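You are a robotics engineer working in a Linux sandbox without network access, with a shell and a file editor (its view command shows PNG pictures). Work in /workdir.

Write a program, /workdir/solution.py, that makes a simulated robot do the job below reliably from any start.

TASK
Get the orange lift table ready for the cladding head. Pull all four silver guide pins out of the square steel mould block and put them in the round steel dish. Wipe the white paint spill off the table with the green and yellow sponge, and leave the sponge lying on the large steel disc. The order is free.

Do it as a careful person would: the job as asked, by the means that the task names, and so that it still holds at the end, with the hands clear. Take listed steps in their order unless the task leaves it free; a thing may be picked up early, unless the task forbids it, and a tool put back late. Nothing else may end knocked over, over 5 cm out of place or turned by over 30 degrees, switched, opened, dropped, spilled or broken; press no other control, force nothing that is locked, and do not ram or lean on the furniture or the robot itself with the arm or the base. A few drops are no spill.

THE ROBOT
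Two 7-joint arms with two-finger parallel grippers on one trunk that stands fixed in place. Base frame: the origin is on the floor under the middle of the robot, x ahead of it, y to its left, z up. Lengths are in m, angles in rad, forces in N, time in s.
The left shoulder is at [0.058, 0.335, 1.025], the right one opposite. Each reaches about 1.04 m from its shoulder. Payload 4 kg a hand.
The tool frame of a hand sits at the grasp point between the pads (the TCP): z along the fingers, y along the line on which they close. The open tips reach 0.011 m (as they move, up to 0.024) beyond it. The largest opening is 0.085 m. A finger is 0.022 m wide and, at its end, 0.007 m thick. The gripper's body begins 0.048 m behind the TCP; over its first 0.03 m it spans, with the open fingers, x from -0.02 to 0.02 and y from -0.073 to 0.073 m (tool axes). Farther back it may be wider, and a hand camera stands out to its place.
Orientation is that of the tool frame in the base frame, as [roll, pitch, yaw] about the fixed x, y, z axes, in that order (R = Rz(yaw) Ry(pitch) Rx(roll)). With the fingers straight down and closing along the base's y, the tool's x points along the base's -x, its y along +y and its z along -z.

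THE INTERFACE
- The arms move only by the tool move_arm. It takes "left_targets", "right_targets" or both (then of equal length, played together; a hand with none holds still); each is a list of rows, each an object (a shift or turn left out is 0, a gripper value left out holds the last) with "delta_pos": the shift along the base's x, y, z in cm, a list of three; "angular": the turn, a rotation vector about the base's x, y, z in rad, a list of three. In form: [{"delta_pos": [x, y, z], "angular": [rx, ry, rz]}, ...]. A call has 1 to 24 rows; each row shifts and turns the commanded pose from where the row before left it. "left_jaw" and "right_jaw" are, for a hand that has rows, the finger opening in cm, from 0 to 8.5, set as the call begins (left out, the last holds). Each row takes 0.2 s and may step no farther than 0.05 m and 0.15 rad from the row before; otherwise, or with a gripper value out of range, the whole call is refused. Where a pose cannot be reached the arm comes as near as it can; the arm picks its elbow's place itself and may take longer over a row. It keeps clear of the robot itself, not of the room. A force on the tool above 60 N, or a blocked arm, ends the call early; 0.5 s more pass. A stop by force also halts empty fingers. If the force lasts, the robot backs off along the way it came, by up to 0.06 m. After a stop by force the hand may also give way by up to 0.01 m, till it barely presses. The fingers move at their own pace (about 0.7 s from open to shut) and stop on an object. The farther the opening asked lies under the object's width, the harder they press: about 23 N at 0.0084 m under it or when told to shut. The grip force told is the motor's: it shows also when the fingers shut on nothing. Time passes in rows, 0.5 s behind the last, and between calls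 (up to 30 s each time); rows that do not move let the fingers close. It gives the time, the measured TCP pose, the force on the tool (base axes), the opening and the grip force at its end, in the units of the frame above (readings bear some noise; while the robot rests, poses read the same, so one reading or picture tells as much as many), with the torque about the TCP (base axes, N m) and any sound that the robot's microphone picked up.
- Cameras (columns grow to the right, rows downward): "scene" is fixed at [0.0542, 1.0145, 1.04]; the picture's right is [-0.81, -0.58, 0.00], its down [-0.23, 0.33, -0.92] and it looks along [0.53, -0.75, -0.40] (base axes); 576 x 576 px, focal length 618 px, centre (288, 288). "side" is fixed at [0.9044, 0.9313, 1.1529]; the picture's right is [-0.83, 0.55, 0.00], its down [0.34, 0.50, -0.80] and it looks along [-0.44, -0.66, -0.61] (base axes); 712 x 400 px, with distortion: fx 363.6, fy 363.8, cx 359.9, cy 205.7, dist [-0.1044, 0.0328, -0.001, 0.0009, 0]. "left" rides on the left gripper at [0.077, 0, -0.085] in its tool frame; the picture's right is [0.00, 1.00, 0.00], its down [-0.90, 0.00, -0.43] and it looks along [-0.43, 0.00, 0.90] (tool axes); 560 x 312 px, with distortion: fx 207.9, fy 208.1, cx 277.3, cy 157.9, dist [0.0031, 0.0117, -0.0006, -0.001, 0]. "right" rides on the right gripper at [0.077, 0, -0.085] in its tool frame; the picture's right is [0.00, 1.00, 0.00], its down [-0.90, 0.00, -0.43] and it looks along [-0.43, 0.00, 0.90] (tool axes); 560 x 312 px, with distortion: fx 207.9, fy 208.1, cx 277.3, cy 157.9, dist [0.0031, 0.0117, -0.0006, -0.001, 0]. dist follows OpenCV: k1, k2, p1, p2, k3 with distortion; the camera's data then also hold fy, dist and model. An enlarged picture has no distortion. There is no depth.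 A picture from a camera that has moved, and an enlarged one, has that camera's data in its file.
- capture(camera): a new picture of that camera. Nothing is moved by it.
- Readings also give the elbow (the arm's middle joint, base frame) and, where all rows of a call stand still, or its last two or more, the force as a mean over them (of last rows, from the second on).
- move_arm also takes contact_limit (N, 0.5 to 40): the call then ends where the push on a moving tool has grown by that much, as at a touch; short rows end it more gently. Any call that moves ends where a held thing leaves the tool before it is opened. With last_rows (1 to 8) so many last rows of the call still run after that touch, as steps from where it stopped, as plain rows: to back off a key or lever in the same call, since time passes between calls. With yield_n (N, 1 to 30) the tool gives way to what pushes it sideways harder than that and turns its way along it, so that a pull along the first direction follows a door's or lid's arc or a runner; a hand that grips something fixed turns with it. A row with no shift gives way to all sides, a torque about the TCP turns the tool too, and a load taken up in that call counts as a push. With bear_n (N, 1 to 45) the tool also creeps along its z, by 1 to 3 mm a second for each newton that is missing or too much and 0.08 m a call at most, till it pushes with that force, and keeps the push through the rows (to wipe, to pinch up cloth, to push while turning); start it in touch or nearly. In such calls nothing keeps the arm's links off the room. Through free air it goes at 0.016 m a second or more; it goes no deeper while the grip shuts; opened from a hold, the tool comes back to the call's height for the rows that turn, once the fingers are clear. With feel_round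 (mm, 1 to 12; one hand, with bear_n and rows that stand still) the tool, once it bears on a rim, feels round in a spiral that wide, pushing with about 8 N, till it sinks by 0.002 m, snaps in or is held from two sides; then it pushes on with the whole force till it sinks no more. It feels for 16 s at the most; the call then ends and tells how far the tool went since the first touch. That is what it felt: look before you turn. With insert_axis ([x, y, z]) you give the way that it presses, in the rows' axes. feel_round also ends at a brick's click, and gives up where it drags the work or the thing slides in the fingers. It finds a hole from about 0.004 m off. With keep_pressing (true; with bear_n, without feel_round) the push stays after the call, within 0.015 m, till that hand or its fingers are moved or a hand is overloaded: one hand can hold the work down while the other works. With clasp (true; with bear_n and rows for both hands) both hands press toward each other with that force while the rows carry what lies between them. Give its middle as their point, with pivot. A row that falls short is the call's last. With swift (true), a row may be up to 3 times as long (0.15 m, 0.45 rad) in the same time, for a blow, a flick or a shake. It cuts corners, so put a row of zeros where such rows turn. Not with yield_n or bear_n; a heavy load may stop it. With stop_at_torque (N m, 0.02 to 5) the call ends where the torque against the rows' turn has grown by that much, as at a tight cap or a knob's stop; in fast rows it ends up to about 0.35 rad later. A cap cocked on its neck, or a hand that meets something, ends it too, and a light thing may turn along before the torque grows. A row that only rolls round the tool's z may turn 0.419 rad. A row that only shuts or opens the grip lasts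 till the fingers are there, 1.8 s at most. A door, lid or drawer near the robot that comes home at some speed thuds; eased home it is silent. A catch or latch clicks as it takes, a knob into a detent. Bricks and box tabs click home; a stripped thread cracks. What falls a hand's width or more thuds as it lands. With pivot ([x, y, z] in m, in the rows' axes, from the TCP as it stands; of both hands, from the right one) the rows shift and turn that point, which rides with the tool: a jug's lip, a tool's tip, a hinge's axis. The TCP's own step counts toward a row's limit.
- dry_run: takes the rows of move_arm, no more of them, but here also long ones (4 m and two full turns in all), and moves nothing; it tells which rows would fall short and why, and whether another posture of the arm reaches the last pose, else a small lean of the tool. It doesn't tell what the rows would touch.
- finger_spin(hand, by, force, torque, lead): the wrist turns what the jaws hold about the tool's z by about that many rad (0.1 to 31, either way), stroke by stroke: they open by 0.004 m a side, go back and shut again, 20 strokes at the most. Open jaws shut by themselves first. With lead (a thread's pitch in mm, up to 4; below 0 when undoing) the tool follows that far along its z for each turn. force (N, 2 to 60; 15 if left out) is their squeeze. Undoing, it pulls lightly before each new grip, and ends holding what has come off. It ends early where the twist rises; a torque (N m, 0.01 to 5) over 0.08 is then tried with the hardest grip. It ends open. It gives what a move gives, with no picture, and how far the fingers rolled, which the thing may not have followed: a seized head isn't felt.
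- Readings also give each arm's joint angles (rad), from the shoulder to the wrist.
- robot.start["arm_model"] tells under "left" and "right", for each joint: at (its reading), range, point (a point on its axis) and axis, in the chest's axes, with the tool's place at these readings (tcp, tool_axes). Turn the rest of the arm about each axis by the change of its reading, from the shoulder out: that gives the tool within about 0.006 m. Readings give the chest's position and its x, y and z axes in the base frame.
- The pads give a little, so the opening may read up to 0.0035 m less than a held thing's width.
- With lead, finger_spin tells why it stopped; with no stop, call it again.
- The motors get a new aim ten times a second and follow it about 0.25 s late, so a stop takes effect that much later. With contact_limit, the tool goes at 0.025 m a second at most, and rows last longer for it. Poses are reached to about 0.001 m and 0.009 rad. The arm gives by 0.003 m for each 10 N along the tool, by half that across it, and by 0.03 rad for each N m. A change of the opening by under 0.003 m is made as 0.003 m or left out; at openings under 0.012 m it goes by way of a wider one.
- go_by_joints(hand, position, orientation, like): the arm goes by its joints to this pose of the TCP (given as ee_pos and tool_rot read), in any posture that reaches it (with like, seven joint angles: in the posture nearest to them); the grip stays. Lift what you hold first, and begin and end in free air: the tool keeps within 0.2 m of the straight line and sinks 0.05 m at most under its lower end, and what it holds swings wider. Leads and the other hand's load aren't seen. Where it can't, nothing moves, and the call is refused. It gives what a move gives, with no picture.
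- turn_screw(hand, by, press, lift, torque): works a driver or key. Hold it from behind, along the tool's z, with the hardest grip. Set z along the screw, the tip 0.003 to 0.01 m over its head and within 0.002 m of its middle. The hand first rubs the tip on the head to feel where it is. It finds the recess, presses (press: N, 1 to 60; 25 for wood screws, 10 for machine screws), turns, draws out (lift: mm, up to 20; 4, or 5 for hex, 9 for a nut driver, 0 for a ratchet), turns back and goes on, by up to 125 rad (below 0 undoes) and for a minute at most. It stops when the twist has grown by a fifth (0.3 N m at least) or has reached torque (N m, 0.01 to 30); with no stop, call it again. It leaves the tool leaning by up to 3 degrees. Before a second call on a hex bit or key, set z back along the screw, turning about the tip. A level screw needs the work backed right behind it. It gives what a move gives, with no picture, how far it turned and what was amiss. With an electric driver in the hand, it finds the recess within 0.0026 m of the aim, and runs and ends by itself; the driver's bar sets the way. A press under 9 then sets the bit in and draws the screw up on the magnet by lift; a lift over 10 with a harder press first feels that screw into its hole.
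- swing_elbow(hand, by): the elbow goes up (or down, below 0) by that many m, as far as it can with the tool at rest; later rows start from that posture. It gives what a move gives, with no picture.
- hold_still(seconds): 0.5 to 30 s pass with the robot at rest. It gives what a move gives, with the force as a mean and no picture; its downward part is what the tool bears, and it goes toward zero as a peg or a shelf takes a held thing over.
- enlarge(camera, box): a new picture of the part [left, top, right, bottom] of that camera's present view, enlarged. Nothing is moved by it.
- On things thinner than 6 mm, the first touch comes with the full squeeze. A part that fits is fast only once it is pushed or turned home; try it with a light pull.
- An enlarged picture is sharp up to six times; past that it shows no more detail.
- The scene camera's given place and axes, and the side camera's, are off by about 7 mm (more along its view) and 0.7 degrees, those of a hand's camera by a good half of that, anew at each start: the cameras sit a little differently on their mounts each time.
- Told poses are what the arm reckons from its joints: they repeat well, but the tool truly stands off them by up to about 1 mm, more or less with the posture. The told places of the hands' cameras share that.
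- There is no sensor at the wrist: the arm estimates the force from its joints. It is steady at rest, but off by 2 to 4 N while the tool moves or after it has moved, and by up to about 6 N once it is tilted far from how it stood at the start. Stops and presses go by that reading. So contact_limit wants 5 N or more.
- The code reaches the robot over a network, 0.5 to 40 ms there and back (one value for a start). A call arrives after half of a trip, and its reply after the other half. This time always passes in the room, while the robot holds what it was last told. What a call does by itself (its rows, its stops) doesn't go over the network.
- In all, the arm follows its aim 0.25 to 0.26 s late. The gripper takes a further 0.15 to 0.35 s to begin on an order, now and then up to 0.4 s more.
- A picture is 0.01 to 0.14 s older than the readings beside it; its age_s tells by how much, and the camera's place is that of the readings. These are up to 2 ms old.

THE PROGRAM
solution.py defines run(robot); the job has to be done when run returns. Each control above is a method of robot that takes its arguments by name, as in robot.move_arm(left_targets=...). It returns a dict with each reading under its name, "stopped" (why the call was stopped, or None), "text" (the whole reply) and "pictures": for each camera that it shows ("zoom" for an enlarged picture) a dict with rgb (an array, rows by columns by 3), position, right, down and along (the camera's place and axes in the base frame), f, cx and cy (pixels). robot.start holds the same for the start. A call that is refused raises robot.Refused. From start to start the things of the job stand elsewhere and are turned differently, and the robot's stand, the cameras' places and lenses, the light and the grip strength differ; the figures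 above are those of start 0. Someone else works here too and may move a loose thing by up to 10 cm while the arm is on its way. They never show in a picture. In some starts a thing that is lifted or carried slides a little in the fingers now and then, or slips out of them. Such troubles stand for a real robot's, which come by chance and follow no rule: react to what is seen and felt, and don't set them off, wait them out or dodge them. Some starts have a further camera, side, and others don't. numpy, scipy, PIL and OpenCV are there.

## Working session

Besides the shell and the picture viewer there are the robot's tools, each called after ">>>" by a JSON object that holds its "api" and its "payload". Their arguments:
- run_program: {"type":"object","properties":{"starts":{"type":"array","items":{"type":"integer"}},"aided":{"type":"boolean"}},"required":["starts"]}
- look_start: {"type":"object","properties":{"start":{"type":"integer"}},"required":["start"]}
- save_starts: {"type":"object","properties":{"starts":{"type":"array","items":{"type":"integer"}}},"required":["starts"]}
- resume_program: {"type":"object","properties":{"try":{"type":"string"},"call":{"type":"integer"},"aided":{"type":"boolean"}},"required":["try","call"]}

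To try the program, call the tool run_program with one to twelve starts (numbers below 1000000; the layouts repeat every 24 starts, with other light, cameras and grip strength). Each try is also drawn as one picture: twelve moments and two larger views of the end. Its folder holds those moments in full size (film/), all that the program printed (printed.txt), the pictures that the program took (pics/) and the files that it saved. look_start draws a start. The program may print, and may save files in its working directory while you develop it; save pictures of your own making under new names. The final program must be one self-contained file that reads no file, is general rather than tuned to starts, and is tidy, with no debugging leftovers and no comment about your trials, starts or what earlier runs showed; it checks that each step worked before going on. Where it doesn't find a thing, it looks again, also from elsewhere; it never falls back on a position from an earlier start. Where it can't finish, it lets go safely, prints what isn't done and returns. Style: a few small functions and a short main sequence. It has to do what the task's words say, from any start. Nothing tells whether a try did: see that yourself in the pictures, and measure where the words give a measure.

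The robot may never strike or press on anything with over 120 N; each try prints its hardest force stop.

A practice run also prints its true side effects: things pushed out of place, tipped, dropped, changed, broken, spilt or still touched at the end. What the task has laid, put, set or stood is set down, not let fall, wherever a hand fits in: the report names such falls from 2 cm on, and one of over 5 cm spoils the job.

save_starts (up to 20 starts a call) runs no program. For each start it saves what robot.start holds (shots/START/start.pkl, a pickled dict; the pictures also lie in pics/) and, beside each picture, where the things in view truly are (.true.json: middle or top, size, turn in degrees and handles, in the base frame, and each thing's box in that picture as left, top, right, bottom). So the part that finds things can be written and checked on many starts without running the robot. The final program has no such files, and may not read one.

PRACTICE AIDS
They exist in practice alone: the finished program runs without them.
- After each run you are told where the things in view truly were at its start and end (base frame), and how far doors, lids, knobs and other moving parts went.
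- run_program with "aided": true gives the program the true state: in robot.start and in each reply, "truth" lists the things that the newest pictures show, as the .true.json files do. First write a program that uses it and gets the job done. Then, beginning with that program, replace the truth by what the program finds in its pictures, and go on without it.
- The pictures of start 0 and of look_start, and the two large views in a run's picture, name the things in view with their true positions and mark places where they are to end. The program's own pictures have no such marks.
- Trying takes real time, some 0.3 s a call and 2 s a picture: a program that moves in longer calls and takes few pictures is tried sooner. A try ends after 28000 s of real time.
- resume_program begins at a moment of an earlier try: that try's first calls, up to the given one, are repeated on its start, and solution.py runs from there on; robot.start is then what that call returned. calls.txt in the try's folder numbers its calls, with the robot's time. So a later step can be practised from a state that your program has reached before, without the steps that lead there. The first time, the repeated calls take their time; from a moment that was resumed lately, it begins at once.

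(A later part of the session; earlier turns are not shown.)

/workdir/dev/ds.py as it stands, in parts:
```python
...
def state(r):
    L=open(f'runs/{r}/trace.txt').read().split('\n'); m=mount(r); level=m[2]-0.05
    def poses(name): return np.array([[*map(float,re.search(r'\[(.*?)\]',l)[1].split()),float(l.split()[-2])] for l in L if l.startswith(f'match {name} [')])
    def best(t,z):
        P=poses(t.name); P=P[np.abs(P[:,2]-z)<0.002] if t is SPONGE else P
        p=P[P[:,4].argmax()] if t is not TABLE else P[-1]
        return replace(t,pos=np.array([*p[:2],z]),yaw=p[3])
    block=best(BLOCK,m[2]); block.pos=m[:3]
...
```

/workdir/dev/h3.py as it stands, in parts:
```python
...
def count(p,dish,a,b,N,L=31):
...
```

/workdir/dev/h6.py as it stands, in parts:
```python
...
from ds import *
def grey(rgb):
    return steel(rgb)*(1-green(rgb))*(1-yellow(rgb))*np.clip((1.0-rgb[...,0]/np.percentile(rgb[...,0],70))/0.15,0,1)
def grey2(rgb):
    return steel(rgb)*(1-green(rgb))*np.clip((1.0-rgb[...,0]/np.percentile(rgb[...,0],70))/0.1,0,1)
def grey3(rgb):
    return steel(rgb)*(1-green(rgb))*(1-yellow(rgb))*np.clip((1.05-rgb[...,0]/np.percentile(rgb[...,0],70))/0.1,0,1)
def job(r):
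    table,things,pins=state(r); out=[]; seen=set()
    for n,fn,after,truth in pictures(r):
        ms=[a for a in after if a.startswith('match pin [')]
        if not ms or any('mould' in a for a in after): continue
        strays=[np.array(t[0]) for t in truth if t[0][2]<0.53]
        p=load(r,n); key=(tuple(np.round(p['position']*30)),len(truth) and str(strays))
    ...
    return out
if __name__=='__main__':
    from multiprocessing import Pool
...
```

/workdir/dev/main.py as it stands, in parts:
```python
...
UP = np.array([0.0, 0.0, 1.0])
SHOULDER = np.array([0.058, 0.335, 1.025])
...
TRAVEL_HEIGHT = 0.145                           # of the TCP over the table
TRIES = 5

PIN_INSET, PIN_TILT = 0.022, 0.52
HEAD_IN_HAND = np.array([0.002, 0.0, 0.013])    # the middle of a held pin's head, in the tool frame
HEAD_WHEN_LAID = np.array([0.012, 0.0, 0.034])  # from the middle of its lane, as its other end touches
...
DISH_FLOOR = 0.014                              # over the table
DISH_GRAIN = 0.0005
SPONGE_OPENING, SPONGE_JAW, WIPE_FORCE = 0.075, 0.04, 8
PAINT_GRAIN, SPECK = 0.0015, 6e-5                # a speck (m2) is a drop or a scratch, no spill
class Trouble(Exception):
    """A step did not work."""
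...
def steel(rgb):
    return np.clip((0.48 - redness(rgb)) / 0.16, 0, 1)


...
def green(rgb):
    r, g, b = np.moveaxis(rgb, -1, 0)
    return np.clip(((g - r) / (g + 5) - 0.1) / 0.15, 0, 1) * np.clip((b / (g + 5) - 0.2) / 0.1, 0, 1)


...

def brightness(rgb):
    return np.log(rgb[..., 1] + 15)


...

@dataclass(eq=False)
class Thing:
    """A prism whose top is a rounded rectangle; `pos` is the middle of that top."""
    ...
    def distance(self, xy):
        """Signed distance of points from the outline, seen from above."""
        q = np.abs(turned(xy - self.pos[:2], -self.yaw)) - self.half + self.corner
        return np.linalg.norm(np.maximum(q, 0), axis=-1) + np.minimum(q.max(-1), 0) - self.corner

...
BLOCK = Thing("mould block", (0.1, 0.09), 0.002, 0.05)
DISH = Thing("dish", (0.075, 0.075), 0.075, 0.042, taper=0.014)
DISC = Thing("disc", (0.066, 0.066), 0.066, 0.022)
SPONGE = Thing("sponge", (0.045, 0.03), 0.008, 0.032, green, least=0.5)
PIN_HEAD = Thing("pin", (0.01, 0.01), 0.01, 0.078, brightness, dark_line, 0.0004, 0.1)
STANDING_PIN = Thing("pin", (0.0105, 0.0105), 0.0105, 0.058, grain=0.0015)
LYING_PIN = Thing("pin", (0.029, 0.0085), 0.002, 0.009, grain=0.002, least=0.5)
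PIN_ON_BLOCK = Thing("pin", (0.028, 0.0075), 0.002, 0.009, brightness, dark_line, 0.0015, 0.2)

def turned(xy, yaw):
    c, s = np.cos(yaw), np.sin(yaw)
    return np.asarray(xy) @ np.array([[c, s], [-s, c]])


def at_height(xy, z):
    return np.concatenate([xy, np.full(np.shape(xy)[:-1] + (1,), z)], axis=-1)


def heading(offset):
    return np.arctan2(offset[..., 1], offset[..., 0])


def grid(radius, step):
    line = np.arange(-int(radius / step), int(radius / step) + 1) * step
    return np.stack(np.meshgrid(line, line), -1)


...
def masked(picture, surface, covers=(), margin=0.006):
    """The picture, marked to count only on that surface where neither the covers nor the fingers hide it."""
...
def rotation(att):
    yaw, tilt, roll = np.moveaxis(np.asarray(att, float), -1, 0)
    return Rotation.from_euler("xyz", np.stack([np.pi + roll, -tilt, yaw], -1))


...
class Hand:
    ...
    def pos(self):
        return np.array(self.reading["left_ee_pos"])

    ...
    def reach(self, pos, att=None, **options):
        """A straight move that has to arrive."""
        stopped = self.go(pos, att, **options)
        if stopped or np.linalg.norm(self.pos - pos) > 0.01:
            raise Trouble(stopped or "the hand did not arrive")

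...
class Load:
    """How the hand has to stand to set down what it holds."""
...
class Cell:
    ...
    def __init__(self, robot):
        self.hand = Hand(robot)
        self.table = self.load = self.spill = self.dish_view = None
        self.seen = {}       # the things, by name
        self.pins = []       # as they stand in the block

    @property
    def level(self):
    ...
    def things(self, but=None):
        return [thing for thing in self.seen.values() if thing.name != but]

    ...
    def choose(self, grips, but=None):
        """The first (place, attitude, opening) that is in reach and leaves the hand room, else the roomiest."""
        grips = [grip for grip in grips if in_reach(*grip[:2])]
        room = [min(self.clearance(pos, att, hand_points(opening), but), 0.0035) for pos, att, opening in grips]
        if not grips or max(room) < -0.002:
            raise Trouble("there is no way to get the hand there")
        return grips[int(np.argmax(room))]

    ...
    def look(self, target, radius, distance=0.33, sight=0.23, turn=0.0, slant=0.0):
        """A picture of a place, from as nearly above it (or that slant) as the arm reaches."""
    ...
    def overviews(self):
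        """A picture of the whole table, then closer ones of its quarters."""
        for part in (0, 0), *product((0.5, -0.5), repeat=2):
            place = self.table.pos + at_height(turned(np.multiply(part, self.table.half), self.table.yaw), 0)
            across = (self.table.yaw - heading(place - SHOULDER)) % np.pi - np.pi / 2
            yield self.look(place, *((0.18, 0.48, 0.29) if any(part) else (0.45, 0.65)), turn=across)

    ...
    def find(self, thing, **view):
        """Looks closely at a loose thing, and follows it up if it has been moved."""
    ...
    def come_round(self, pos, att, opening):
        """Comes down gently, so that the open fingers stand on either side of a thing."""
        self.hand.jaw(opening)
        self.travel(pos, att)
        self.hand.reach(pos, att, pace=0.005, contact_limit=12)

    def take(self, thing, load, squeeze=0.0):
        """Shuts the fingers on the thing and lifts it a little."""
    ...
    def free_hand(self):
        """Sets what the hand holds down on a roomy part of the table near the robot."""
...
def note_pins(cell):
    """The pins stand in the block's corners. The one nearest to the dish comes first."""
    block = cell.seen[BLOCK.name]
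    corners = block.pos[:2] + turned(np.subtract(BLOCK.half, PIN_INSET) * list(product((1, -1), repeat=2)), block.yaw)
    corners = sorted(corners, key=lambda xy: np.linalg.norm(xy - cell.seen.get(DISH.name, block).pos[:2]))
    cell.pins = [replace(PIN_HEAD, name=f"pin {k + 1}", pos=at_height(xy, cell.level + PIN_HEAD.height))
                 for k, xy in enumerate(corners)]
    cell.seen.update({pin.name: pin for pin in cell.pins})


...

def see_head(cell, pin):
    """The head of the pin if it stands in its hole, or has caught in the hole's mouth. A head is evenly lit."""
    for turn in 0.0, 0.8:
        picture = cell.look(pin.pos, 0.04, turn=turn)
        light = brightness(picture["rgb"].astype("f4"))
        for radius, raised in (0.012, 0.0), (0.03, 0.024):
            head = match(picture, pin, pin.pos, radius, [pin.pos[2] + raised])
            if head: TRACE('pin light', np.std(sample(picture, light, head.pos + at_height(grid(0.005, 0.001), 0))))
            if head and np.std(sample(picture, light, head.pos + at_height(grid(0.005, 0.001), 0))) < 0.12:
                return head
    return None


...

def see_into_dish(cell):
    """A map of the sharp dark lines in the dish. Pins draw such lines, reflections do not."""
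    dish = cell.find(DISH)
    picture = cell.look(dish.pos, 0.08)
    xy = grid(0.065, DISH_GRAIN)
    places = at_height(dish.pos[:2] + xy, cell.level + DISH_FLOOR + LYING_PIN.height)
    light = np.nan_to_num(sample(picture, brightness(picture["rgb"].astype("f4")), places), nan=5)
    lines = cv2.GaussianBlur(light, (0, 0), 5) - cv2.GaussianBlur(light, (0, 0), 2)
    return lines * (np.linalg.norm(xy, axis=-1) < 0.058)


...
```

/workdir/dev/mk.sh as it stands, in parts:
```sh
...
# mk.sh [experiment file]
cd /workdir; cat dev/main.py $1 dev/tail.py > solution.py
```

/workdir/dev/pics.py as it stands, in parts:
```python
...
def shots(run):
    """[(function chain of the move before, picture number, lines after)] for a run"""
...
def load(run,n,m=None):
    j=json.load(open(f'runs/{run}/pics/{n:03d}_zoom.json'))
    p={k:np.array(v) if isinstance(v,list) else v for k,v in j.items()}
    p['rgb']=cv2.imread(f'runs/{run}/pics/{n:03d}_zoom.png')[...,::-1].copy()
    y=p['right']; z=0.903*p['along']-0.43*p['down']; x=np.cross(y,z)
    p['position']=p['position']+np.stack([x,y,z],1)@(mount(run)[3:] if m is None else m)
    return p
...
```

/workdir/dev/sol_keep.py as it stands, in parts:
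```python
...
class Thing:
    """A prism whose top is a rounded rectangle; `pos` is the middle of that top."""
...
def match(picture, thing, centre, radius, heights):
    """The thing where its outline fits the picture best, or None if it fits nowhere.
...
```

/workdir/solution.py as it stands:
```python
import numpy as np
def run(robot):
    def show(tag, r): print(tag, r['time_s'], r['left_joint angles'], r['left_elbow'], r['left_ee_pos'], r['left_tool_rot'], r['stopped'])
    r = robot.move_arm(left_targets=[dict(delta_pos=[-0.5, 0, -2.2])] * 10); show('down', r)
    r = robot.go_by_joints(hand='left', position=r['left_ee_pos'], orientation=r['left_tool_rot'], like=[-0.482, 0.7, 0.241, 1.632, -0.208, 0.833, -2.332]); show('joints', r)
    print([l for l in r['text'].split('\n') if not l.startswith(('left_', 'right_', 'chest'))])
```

```bash
cd /workdir && cat > dev/h7.py <<'E'
import sys; sys.path.insert(0,'dev')
from ds import *
def make(sig,c):
    def edges(rgb):
        v=cv2.GaussianBlur(np.log(rgb+15),(0,0),sig)
        g=np.linalg.norm(np.gradient(v,axis=(0,1)),axis=(0,3))
        return g/(g+c)
    return edges
def ring(d): return np.exp(-d*d)-(d<-1.6)*0.3
def job(a):
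    r,n,c,z,old=a
    p=load(r,n); out=[]
    for sig,cc,grain in CFG:
        k=Thing('pin',(0.0102,0.0102),0.0102,0.078,make(sig,cc),ring,grain,-1)
        f=match(p,k,np.array([*c,z]),0.035,[z])
        out.append((f.contrast,f.pos[:2]-old))
    return out
CFG=[(1,0.03,0.0005),(1,0.06,0.0005),(1.5,0.03,0.0007)]
D=[];lab=[]
for run in sorted(glob.glob('runs/01[346]_*')):
    r=run.split('/')[-1]; S=shots(r); k=0
    for fn,n,after in S:
        if after and re.match(r'match pin \d',after[0]):
            pose=np.array(re.search(r'\[(.*?)\]',after[0])[1].split(),float); c=float(after[0].split()[-2])
            li=float(after[1].split()[-1]) if len(after)>1 and 'light' in after[1] else 9
            good=(c>0.2 and abs(li)<0.12)
            k+=1
            if (good and k%2) or (not good and k>14): continue
            D.append((r,n,pose[:2],pose[2],pose[:2])); lab.append(good)
from multiprocessing import Pool
with Pool(2) as P: R=P.map(job,D)
lab=np.array(lab)
for j,cfg in enumerate(CFG):
    c=np.array([x[j][0] for x in R]); e=np.array([np.linalg.norm(x[j][1]) for x in R])
    print(cfg,'heads',lab.sum(),np.round(np.percentile(c[lab],[0,10,50]),2),'err mm',np.round(np.percentile(e[lab],[50,90,100])*1e3,2))
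    print('   others',[(round(float(c[i]),2),D[i][0][-3:],D[i][1],round(float(e[i])*1e3)) for i in np.argsort(-c) if not lab[i]][:12])
E
time python dev/h7.py
```

```text
(1, 0.03, 0.0005) heads 65 [0.46 0.51 0.55] err mm [0.1  0.17 0.29]
   others [(0.51, '128', 180, 22), (0.5, '128', 204, 22), (0.5, '128', 202, 22), (0.5, '128', 178, 23), (0.44, '133', 167, 21), (0.28, '132', 46, 17), (0.28, '128', 46, 13), (0.27, '136', 46, 17), (0.27, '140', 89, 17), (0.27, '133', 83, 17), (0.27, '140', 126, 12), (0.27, '140', 128, 13)]
(1, 0.06, 0.0005) heads 65 [0.44 0.47 0.51] err mm [0.12 0.2  0.31]
   others [(0.47, '128', 180, 22), (0.47, '128', 204, 22), (0.46, '128', 178, 22), (0.46, '128', 202, 22), (0.42, '133', 167, 21), (0.26, '132', 46, 17), (0.26, '128', 46, 13), (0.26, '140', 89, 17), (0.26, '136', 46, 17), (0.25, '140', 126, 12), (0.25, '140', 128, 13), (0.25, '140', 115, 14)]
(1.5, 0.03, 0.0007) heads 65 [0.47 0.5  0.53] err mm [0.1  0.18 0.24]
   others [(0.53, '128', 180, 22), (0.53, '128', 178, 23), (0.53, '128', 202, 22), (0.53, '128', 204, 22), (0.43, '133', 167, 21), (0.31, '132', 46, 17), (0.3, '136', 46, 17), (0.3, '121', 142, 17), (0.3, '128', 46, 13), (0.3, '133', 121, 18), (0.3, '121', 93, 18), (0.3, '140', 89, 18)]
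real	0m10.805s
user	0m19.490s
sys	0m1.082s
```

```bash
cd /workdir && cat dev/geo.py | head -60; cat dev/t9.py
```

```text
import sys; sys.path.insert(0,'dev')
import builtins, json, glob, pickle
builtins.TRACE=lambda *a: None
from main import *
import main
class FakeRobot:
    def __init__(s,i): s.start=pickle.load(open(f'shots/{i}/start.pkl','rb'))
def truth(i):
    T={}
    for f in glob.glob(f'shots/{i}/pics/*.true.json'):
        for t in json.load(open(f))['things']: T[(t['name'],tuple(t['centre']))]=t
    return list(T.values())
def make(i,pins=True):
    cell=Cell(FakeRobot(i)); T=truth(i); g=lambda n:[t for t in T if t['name']==n]
    B=np.array(g('mould block')[0]['centre'])
    cell.table=replace(TABLE,pos=B+[0.03,0.047,-0.025],yaw=np.pi/4)
    cell.seen[BLOCK.name]=replace(BLOCK,pos=B+[0,0,0.025],yaw=np.radians(48))
    for th,n in ((DISH,'steel parts dish'),(DISC,'large steel disc'),(SPONGE,'sponge')):
        t=g(n)[0]; yaw=0
        if n=='sponge':
            C=np.array(t['corners'])[:,:2]
            yaw=min(np.arange(0,np.pi,0.01),key=lambda y:np.abs(np.abs(turned(C-np.array(t['centre'][:2]),-y))-[0.045,0.03]).sum())
        cell.seen[th.name]=replace(th,pos=at_height(np.array(t['centre'][:2]),0.515+th.height),yaw=yaw)
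    if pins: note_pins(cell)
    c=B[:2]+[0.535-0.569,0.418-0.209]
    g_=grid(0.06,0.002).reshape(-1,2); paint=c+turned(g_[(g_[:,0]/0.06)**2+(g_[:,1]/0.048)**2<1],np.pi/4)
    return cell,paint
import sys; sys.path.insert(0,'dev')
from geo import *
np.set_printoptions(precision=3,suppress=True)
for i,xy,yaw in (15,(0.491,0.176),2.3),(18,(0.398,0.108),1.75):
    cell,_=make(i,False)
    def ch(grips,but=None):
        out=[]
        for pos,att,o in grips:
            if o<0.07: continue
            P=hand_points(o); W=pos+rotation(att).apply(P)
            g=np.array([t.gap(W) for t in cell.things()]); a,b=np.unravel_index(g.argmin(),g.shape)
            out.append((round(g.min(),4),bool(in_reach(pos,att)),att,cell.things()[a].name,P[b]))
        for r in sorted([r for r in out if abs(r[2][0])<3.2],key=lambda r:-r[0])[:6]: print(r)
        raise Trouble
    cell.choose=ch
    try: pick_up_pin(cell,replace(LYING_PIN,pos=at_height(np.array(xy),0.524),yaw=yaw))
    except Trouble: print()
```

```bash
cd /workdir && python - <<'E'
s=open('dev/main.py').read()
def rep(a,b):
    global s
    assert s.count(a)==1,(s.count(a),a)
    s=s.replace(a,b)
rep('''def brightness(rgb):''','''def grey(rgb):
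    """Steel as against the table, the sponge and the paint."""
    dull = np.clip((1 - rgb[..., 0] / np.percentile(rgb[..., 0], 70)) / 0.1, 0, 1)
    return steel(rgb) * (1 - green(rgb)) * dull


def sharpness(rgb):
    slope = np.linalg.norm(np.gradient(cv2.GaussianBlur(np.log(rgb + 15), (0, 0), 1), axis=(0, 1)), axis=(0, 3))
    return slope / (slope + 0.06)


def brightness(rgb):''')
rep('''@dataclass(eq=False)
class Thing''','''def blank_within(d):
    return np.exp(-d * d) - 0.3 * (d < -1.6)


@dataclass(eq=False)
class Thing''')
a=s.index('PIN_HEAD = '); b=s.index('PIN_ON_BLOCK = ')
s=s[:a]+'''PIN_HEAD = Thing("pin", (0.0102, 0.0102), 0.0102, 0.058, sharpness, blank_within, 0.0005, 0.35)
LYING_PIN = Thing("pin", (0.029, 0.0085), 0.002, 0.009, grey, grain=0.002, least=0.4)
'''+s[b:]
rep('PIN_INSET, PIN_TILT = 0.022, 0.52','PIN_INSET, PIN_TOP, PIN_TILT = 0.022, 0.078, 0.52')
rep('cell.level + PIN_HEAD.height','cell.level + PIN_TOP')
rep('TRIES = 5','TRIES = 6')
rep('(0.45, 0.65)), turn','(0.45, 0.65, 0.29)), turn')
rep('''        self.pins = []       # as they stand in the block
''','''        self.pins = []       # as they stand in the block
        self.dish_shift = np.zeros(2)
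''')
a=s.index('def see_head'); b=s.index('def see_into_dish')
s=s[:a]+'''def see_head(cell, pin, radius, raised=0.0, turn=0.0):
    return match(cell.look(pin.pos, 0.05, turn=turn), pin, pin.pos, radius, [pin.pos[2] + raised])


def pull_pin(cell, head):
    """Takes an upright pin with the hand tilted, so that it can be laid down by tilting back."""
    yaws = heading(head.pos - SHOULDER) + np.array([0, 0.4, -0.4, 0.8, -0.8, 1.2, -1.2])
    atts = [np.array([yaw, PIN_TILT, 0]) for yaw in yaws]
    grips = [(head.pos - 0.005 * UP - rotation(att).apply(HEAD_IN_HAND), att, opening)
             for opening in (0.05, 0.034) for att in atts]
    cell.come_round(*cell.choose(grips, but=head.name))
    cell.take(head, Load(-PIN_TILT, HEAD_WHEN_LAID - rotation([0, -PIN_TILT, 0]).apply(HEAD_IN_HAND), 0.03))


def pin_grips(pin):
    """The ways to take a lying pin, the plainest first: across its shaft, else by its ends."""
    for opening, turn, play in (0.045, 0, 0.012), (0.028, 0, 0.018), (0.072, np.pi / 2, 0.006):
        for skew, tilt, shift, half in product((0, 0.2, -0.2), (0, 0.3, -0.3, 0.6, -0.6), (0, play, -play), range(-2, 2)):
            att = np.array([pin.yaw + turn + skew + half * np.pi, tilt, 0])
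            tips = pin.pos + at_height(turned([shift, 0], att[0] - skew), 0.011 * abs(np.sin(tilt)) - 0.005)
            yield tips - rotation(att).apply(0.023 * UP), att, opening


def pick_up_pin(cell, pin):
    """A pin that can only be taken by its ends is first moved into the open."""
    pos, att, opening = cell.choose(pin_grips(pin), but=pin.name)
    cell.come_round(pos, att, opening)
    by_ends = opening > 2 * pin.half[0]
    offset = at_height(turned((pos - pin.pos)[:2], -att[0]), pos[2] - pin.pos[2] + pin.height)
    cell.take(pin, Load(att[1], offset, opening if by_ends else 0.03))
    if by_ends:
        cell.free_hand()
        raise Trouble("the pin had to be moved into the open first")


def dish_room(cell, pin):
    """The shift of the dish that best clears a pin lying close to it, or None. All shifts add up to 4 cm at most."""
    dish = cell.seen[DISH.name]
    shifts = grid(DISH_PLAY, 0.005).reshape(-1, 2)
    goals = dish.pos[:2] + shifts[np.linalg.norm(shifts, axis=1) <= DISH_PLAY] - cell.dish_shift
    for thing in cell.things(but=DISH.name):
        goals = goals[thing.distance(goals) >= min(thing.distance(dish.pos[:2]), dish.half[0] + 0.005)]
    goals = np.vstack([dish.pos[:2], goals[cell.table.distance(goals) < -0.045]])
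    room = pin.distance(goals) - dish.half[0]
    return goals[room.argmax()] - dish.pos[:2] if room[0] < min(0.02, room.max() - 0.01) else None


def draw_dish(cell, shift):
    """Draws the dish along with the shut fingers hooked behind its rim."""
    dish = cell.seen[DISH.name]
    way = at_height(shift, 0) / np.linalg.norm(shift)
    hook = dish.pos + 0.05 * way + 0.017 * UP
    yaws = heading(hook - SHOULDER) + np.array([0, 0.5, -0.5, 1.0, -1.0, 1.5, -1.5])
    cell.come_round(*cell.choose([(hook, np.array([yaw, 0, 0]), 0.0) for yaw in yaws], but=DISH.name))
    cell.dish_shift += shift
    cell.dish_view = None
    cell.hand.reach(hook + 0.01 * way + at_height(shift, 0), pace=0.004, contact_limit=20)
    cell.hand.reach(cell.hand.pos - 0.005 * way)


def follow_block(cell):
    """Notes the new places if the block has been moved."""
    block = cell.seen[BLOCK.name]
    now = match(cell.look(block.pos, 0.2, 0.4, 0.3), BLOCK, block.pos, 0.13, [block.pos[2]])
    if now and np.linalg.norm(now.pos - block.pos) > 0.008:
        turn = (now.yaw - block.yaw + np.pi / 4) % (np.pi / 2) - np.pi / 4
        for pin in cell.pins:
            pin.pos[:2] = now.pos[:2] + turned((pin.pos - block.pos)[:2], turn)
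        cell.seen[BLOCK.name] = now
        raise Trouble("the mould block has been moved")


def seek_pin(cell, pictures, kind, surface, covers):
    """A pin that lies or stands on the surface, or None. A close look has to confirm it; the second peers under the dish."""
    for picture in pictures:
        rough = match(masked(picture, surface, covers), replace(kind, least=0.8 * kind.least), surface.pos,
                      np.hypot(*surface.half), [surface.pos[2] + kind.height])
        if not rough:
            continue
        to_dish = heading(cell.seen[DISH.name].pos - rough.pos) - heading(rough.pos - SHOULDER)
        for turn, slant in (0, 0), ((to_dish + np.pi / 2) % np.pi - np.pi / 2, 0.35 * np.sign(np.cos(to_dish))):
            close = cell.look(rough.pos, 0.07, turn=turn, slant=slant)
            in_holes = [pin for pin in cell.pins if pin.name in cell.seen]
            found = (match(masked(close, cell.table, in_holes), PIN_HEAD, rough.pos, 0.04, [surface.pos[2] + PIN_HEAD.height])
                     or match(masked(close, surface, covers), kind, rough.pos, 0.04, [rough.pos[2]]))
            if found:
                return found
    return None


def find_fallen_pin(cell, pin):
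    """Looks in the mouth of its hole, all over the block and all over the table."""
    follow_block(cell)
    cell.seen.pop(pin.name, None)
    block = cell.seen[BLOCK.name]
    views = (cell.look(block.pos, 0.17, 0.4, 0.3, slant=slant) for slant in (0, 0.3, -0.3))
    found = see_head(cell, pin, 0.04, raised=0.02) or seek_pin(cell, views, PIN_ON_BLOCK, block, cell.pins)
    if not found:
        for thing in DISC, SPONGE, DISH:
            cell.find(thing)
        found = seek_pin(cell, cell.overviews(), LYING_PIN, cell.table, cell.things())
        shift = found and dish_room(cell, found)
        if shift is not None:
            draw_dish(cell, shift)
            raise Trouble("the dish had to be drawn away from the pin")
    return found


def fetch_pin(cell, pin):
    """Takes the pin from its hole, or from where it has fallen outside the dish. Tells whether it was there."""
    cell.seen.pop(LYING_PIN.name, None)
    found = see_head(cell, pin, 0.01) or see_head(cell, pin, 0.01, turn=0.8) or find_fallen_pin(cell, pin)
    if found:
        cell.seen.setdefault(found.name, found)
        (pull_pin if found.is_round else pick_up_pin)(cell, found)
    return bool(found)


'''+s[b:]
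rep('''DISH_GRAIN = 0.0005
''','''DISH_PLAY = 0.04                                # how far it may be moved
DISH_GRAIN = 0.0005
''')
open('dev/main.py','w').write(s)
E
cat > dev/t10.py <<'E'
import sys; sys.path.insert(0,'dev')
from geo import *
from multiprocessing import Pool
def job(i):
    rng=np.random.default_rng(i); out=[]
    while len(out)<N:
        cell,_=make(i); k=rng.integers(0,4)
        for p in cell.pins[:k+1]: cell.seen.pop(p.name)
        block,dish=cell.seen[BLOCK.name],cell.seen[DISH.name]
        for _ in range(2000):
            xy=block.pos[:2]+rng.uniform(-0.3,0.3,2); yaw=rng.uniform(0,np.pi)
            ax=xy+turned(np.c_[np.linspace(-0.027,0.027,7),np.zeros(7)],yaw)
            d=[t.distance(ax).min()+t.taper*0.8 for t in cell.things()]
            if 0.009<min(d)<0.016 and cell.table.distance(xy)<-0.02 and (np.argmin(d)<2 or rng.random()<0.3): break
        pin=replace(LYING_PIN,pos=at_height(xy,0.524),yaw=yaw); res=[]
        s=dish_room(cell,pin)
        if s is not None: dish.pos[:2]+=s
        under=dish.distance(ax).min()<0.008
        for rnd in 0,1:
            try: g=cell.choose(pin_grips(pin)); res.append('ends' if g[2]>0.06 else 'across')
            except Trouble: res.append('none')
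            if res[0]!='none': res.append(res[0]); break
            for p in cell.pins: cell.seen.pop(p.name,None)
        out.append((i,cell.things()[int(np.argmin([t.distance(ax).min() for t in cell.things()]))].name,s is not None,bool(under),*res,np.round(xy,3).tolist(),round(yaw,2)))
    return out
N=10
if __name__=='__main__':
    from collections import Counter
    with Pool(2) as P: R=sum(P.map(job,[int(x.split('/')[1]) for x in sorted(glob.glob('shots/*'))][:24]),[])
    print(len(R),Counter(r[4] for r in R),Counter(r[5] for r in R),'dragged',sum(r[2] for r in R),'under',sum(r[3] for r in R))
    for r in R:
        if r[5]=='none' or r[3]: print(r)
E
ls shots | tr '\n' ' '; time python dev/t10.py
```

```text
0 1 10 11 12 13 14 15 16 17 18 19 2 20 21 22 23 3 4 5 6 7 8 9 240 Counter({'across': 175, 'ends': 49, 'none': 16}) Counter({'across': 175, 'ends': 49, 'none': 16}) dragged 49 under 0
(1, 'disc', False, False, 'none', 'none', [0.856, 0.358], 1.57)
(1, 'mould block', False, False, 'none', 'none', [0.69, 0.173], 1.2)
(10, 'mould block', False, False, 'none', 'none', [0.724, 0.226], 2.78)
(10, 'mould block', False, False, 'none', 'none', [0.659, 0.056], 0.11)
(11, 'mould block', False, False, 'none', 'none', [0.677, 0.166], 0.47)
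(13, 'mould block', False, False, 'none', 'none', [0.695, 0.116], 0.77)
(14, 'mould block', False, False, 'none', 'none', [0.731, 0.225], 2.83)
(19, 'mould block', False, False, 'none', 'none', [0.738, 0.137], 1.58)
(19, 'mould block', False, False, 'none', 'none', [0.74, 0.143], 1.62)
(20, 'mould block', False, False, 'none', 'none', [0.672, 0.16], 1.2)
(20, 'mould block', False, False, 'none', 'none', [0.682, 0.163], 0.4)
(23, 'mould block', False, False, 'none', 'none', [0.629, 0.121], 0.67)
(23, 'mould block', False, False, 'none', 'none', [0.684, 0.175], 0.54)
(3, 'mould block', False, False, 'none', 'none', [0.655, 0.144], 1.12)
(7, 'disc', False, False, 'none', 'none', [0.866, 0.442], 2.88)
(8, 'mould block', False, False, 'none', 'none', [0.729, 0.146], 0.51)
real	0m9.865s
user	0m19.104s
sys	0m0.208s
```

```bash
cd /workdir; ls; ls dev; wc dev/main.py; cat dev/mk.sh; cat dev/tail.py
```

```text
dev
pics
runs
shots
solution.py
start0
a.png
b.png
blockcases.pkl
crop.py
d11.py
ds.py
e1.py
e2.py
e3.py
e4.py
geo.py
h1.py
h2.py
h3.py
h4.py
h5.py
h6.py
h7.py
lib.py
m.py
m_left0.png
m_left1.png
m_right0.png
m_right1.png
m_scene0.png
m_scene1.png
main.py
main_v1.py
main_v2.py
main_v3.py
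mk.sh
mont.py
p1.py
p2.py
p3.py
pics.py
show.py
sol_keep.py
st.py
stats.py
summ.py
t1.py
t10.py
t2.py
t3.py
t4.py
t5.py
t6.py
t7.py
t8.py
t9.py
tail.py
tr.py
x1.py
x2.py
x3.py
x4.py
  830  4649 38882 dev/main.py
#!/bin/bash
# mk.sh [experiment file]
cd /workdir; cat dev/main.py $1 dev/tail.py > solution.py

# ---- dev tail
import time as _time
np.set_printoptions(precision=4, suppress=True, linewidth=200)
_LOG = open('trace.txt', 'w')
def TRACE(*a):
    print(*[round(float(x), 3) if isinstance(x, (float, np.floating)) else x for x in a], file=_LOG, flush=True)
class _Spy:
    def __init__(s, r): s._r = r; s.start = r.start; s.Refused = r.Refused; s.n = 0
    def __getattr__(s, name):
        f = getattr(s._r, name)
        def g(**k):
            t0 = _time.time(); r = f(**k); s.n += 1; s.wall = getattr(s, 'wall', {}) if 'wall' in s.__dict__ else {}; s.wall[name] = s.wall.get(name, 0) + _time.time() - t0
            if name == 'move_arm':
                import inspect
                st = [x.function for x in inspect.stack()[1:8] if x.function not in ('follow', 'go', 'reach', 'run', '_run', '<module>', '<lambda>')][:3]
                o = {a: b for a, b in k.items() if 'targets' not in a and a != 'insert_axis'}
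                TRACE(f'#{s.n}', r['time_s'], '<'.join(st), len(k.get('left_targets', [])), o or '', r['left_ee_pos'], r['left_tool_rot'], 'F', r['left_force'], 'w', r['left_width'], r['left_gripper_force'], 'J', [round(j, 1) for j in r['left_joint angles']], r['stopped'] or '', r.get('sound', ''))
                extra = [l for l in r['text'].split('\n') if not l.startswith(('left_', 'right_', 'chest', 'time_s', 'left joints', 'right joints')) and l != r['stopped']]
                if extra: TRACE('   TEXT', extra)
            else: TRACE(f'#{s.n}', name, k)
            return r
        return g
_run = run
def run(robot):
    s = _Spy(robot); t0 = _time.time(); _run(s); TRACE('WALL', _time.time() - t0, s.wall, 'cpu', _time.process_time())
```

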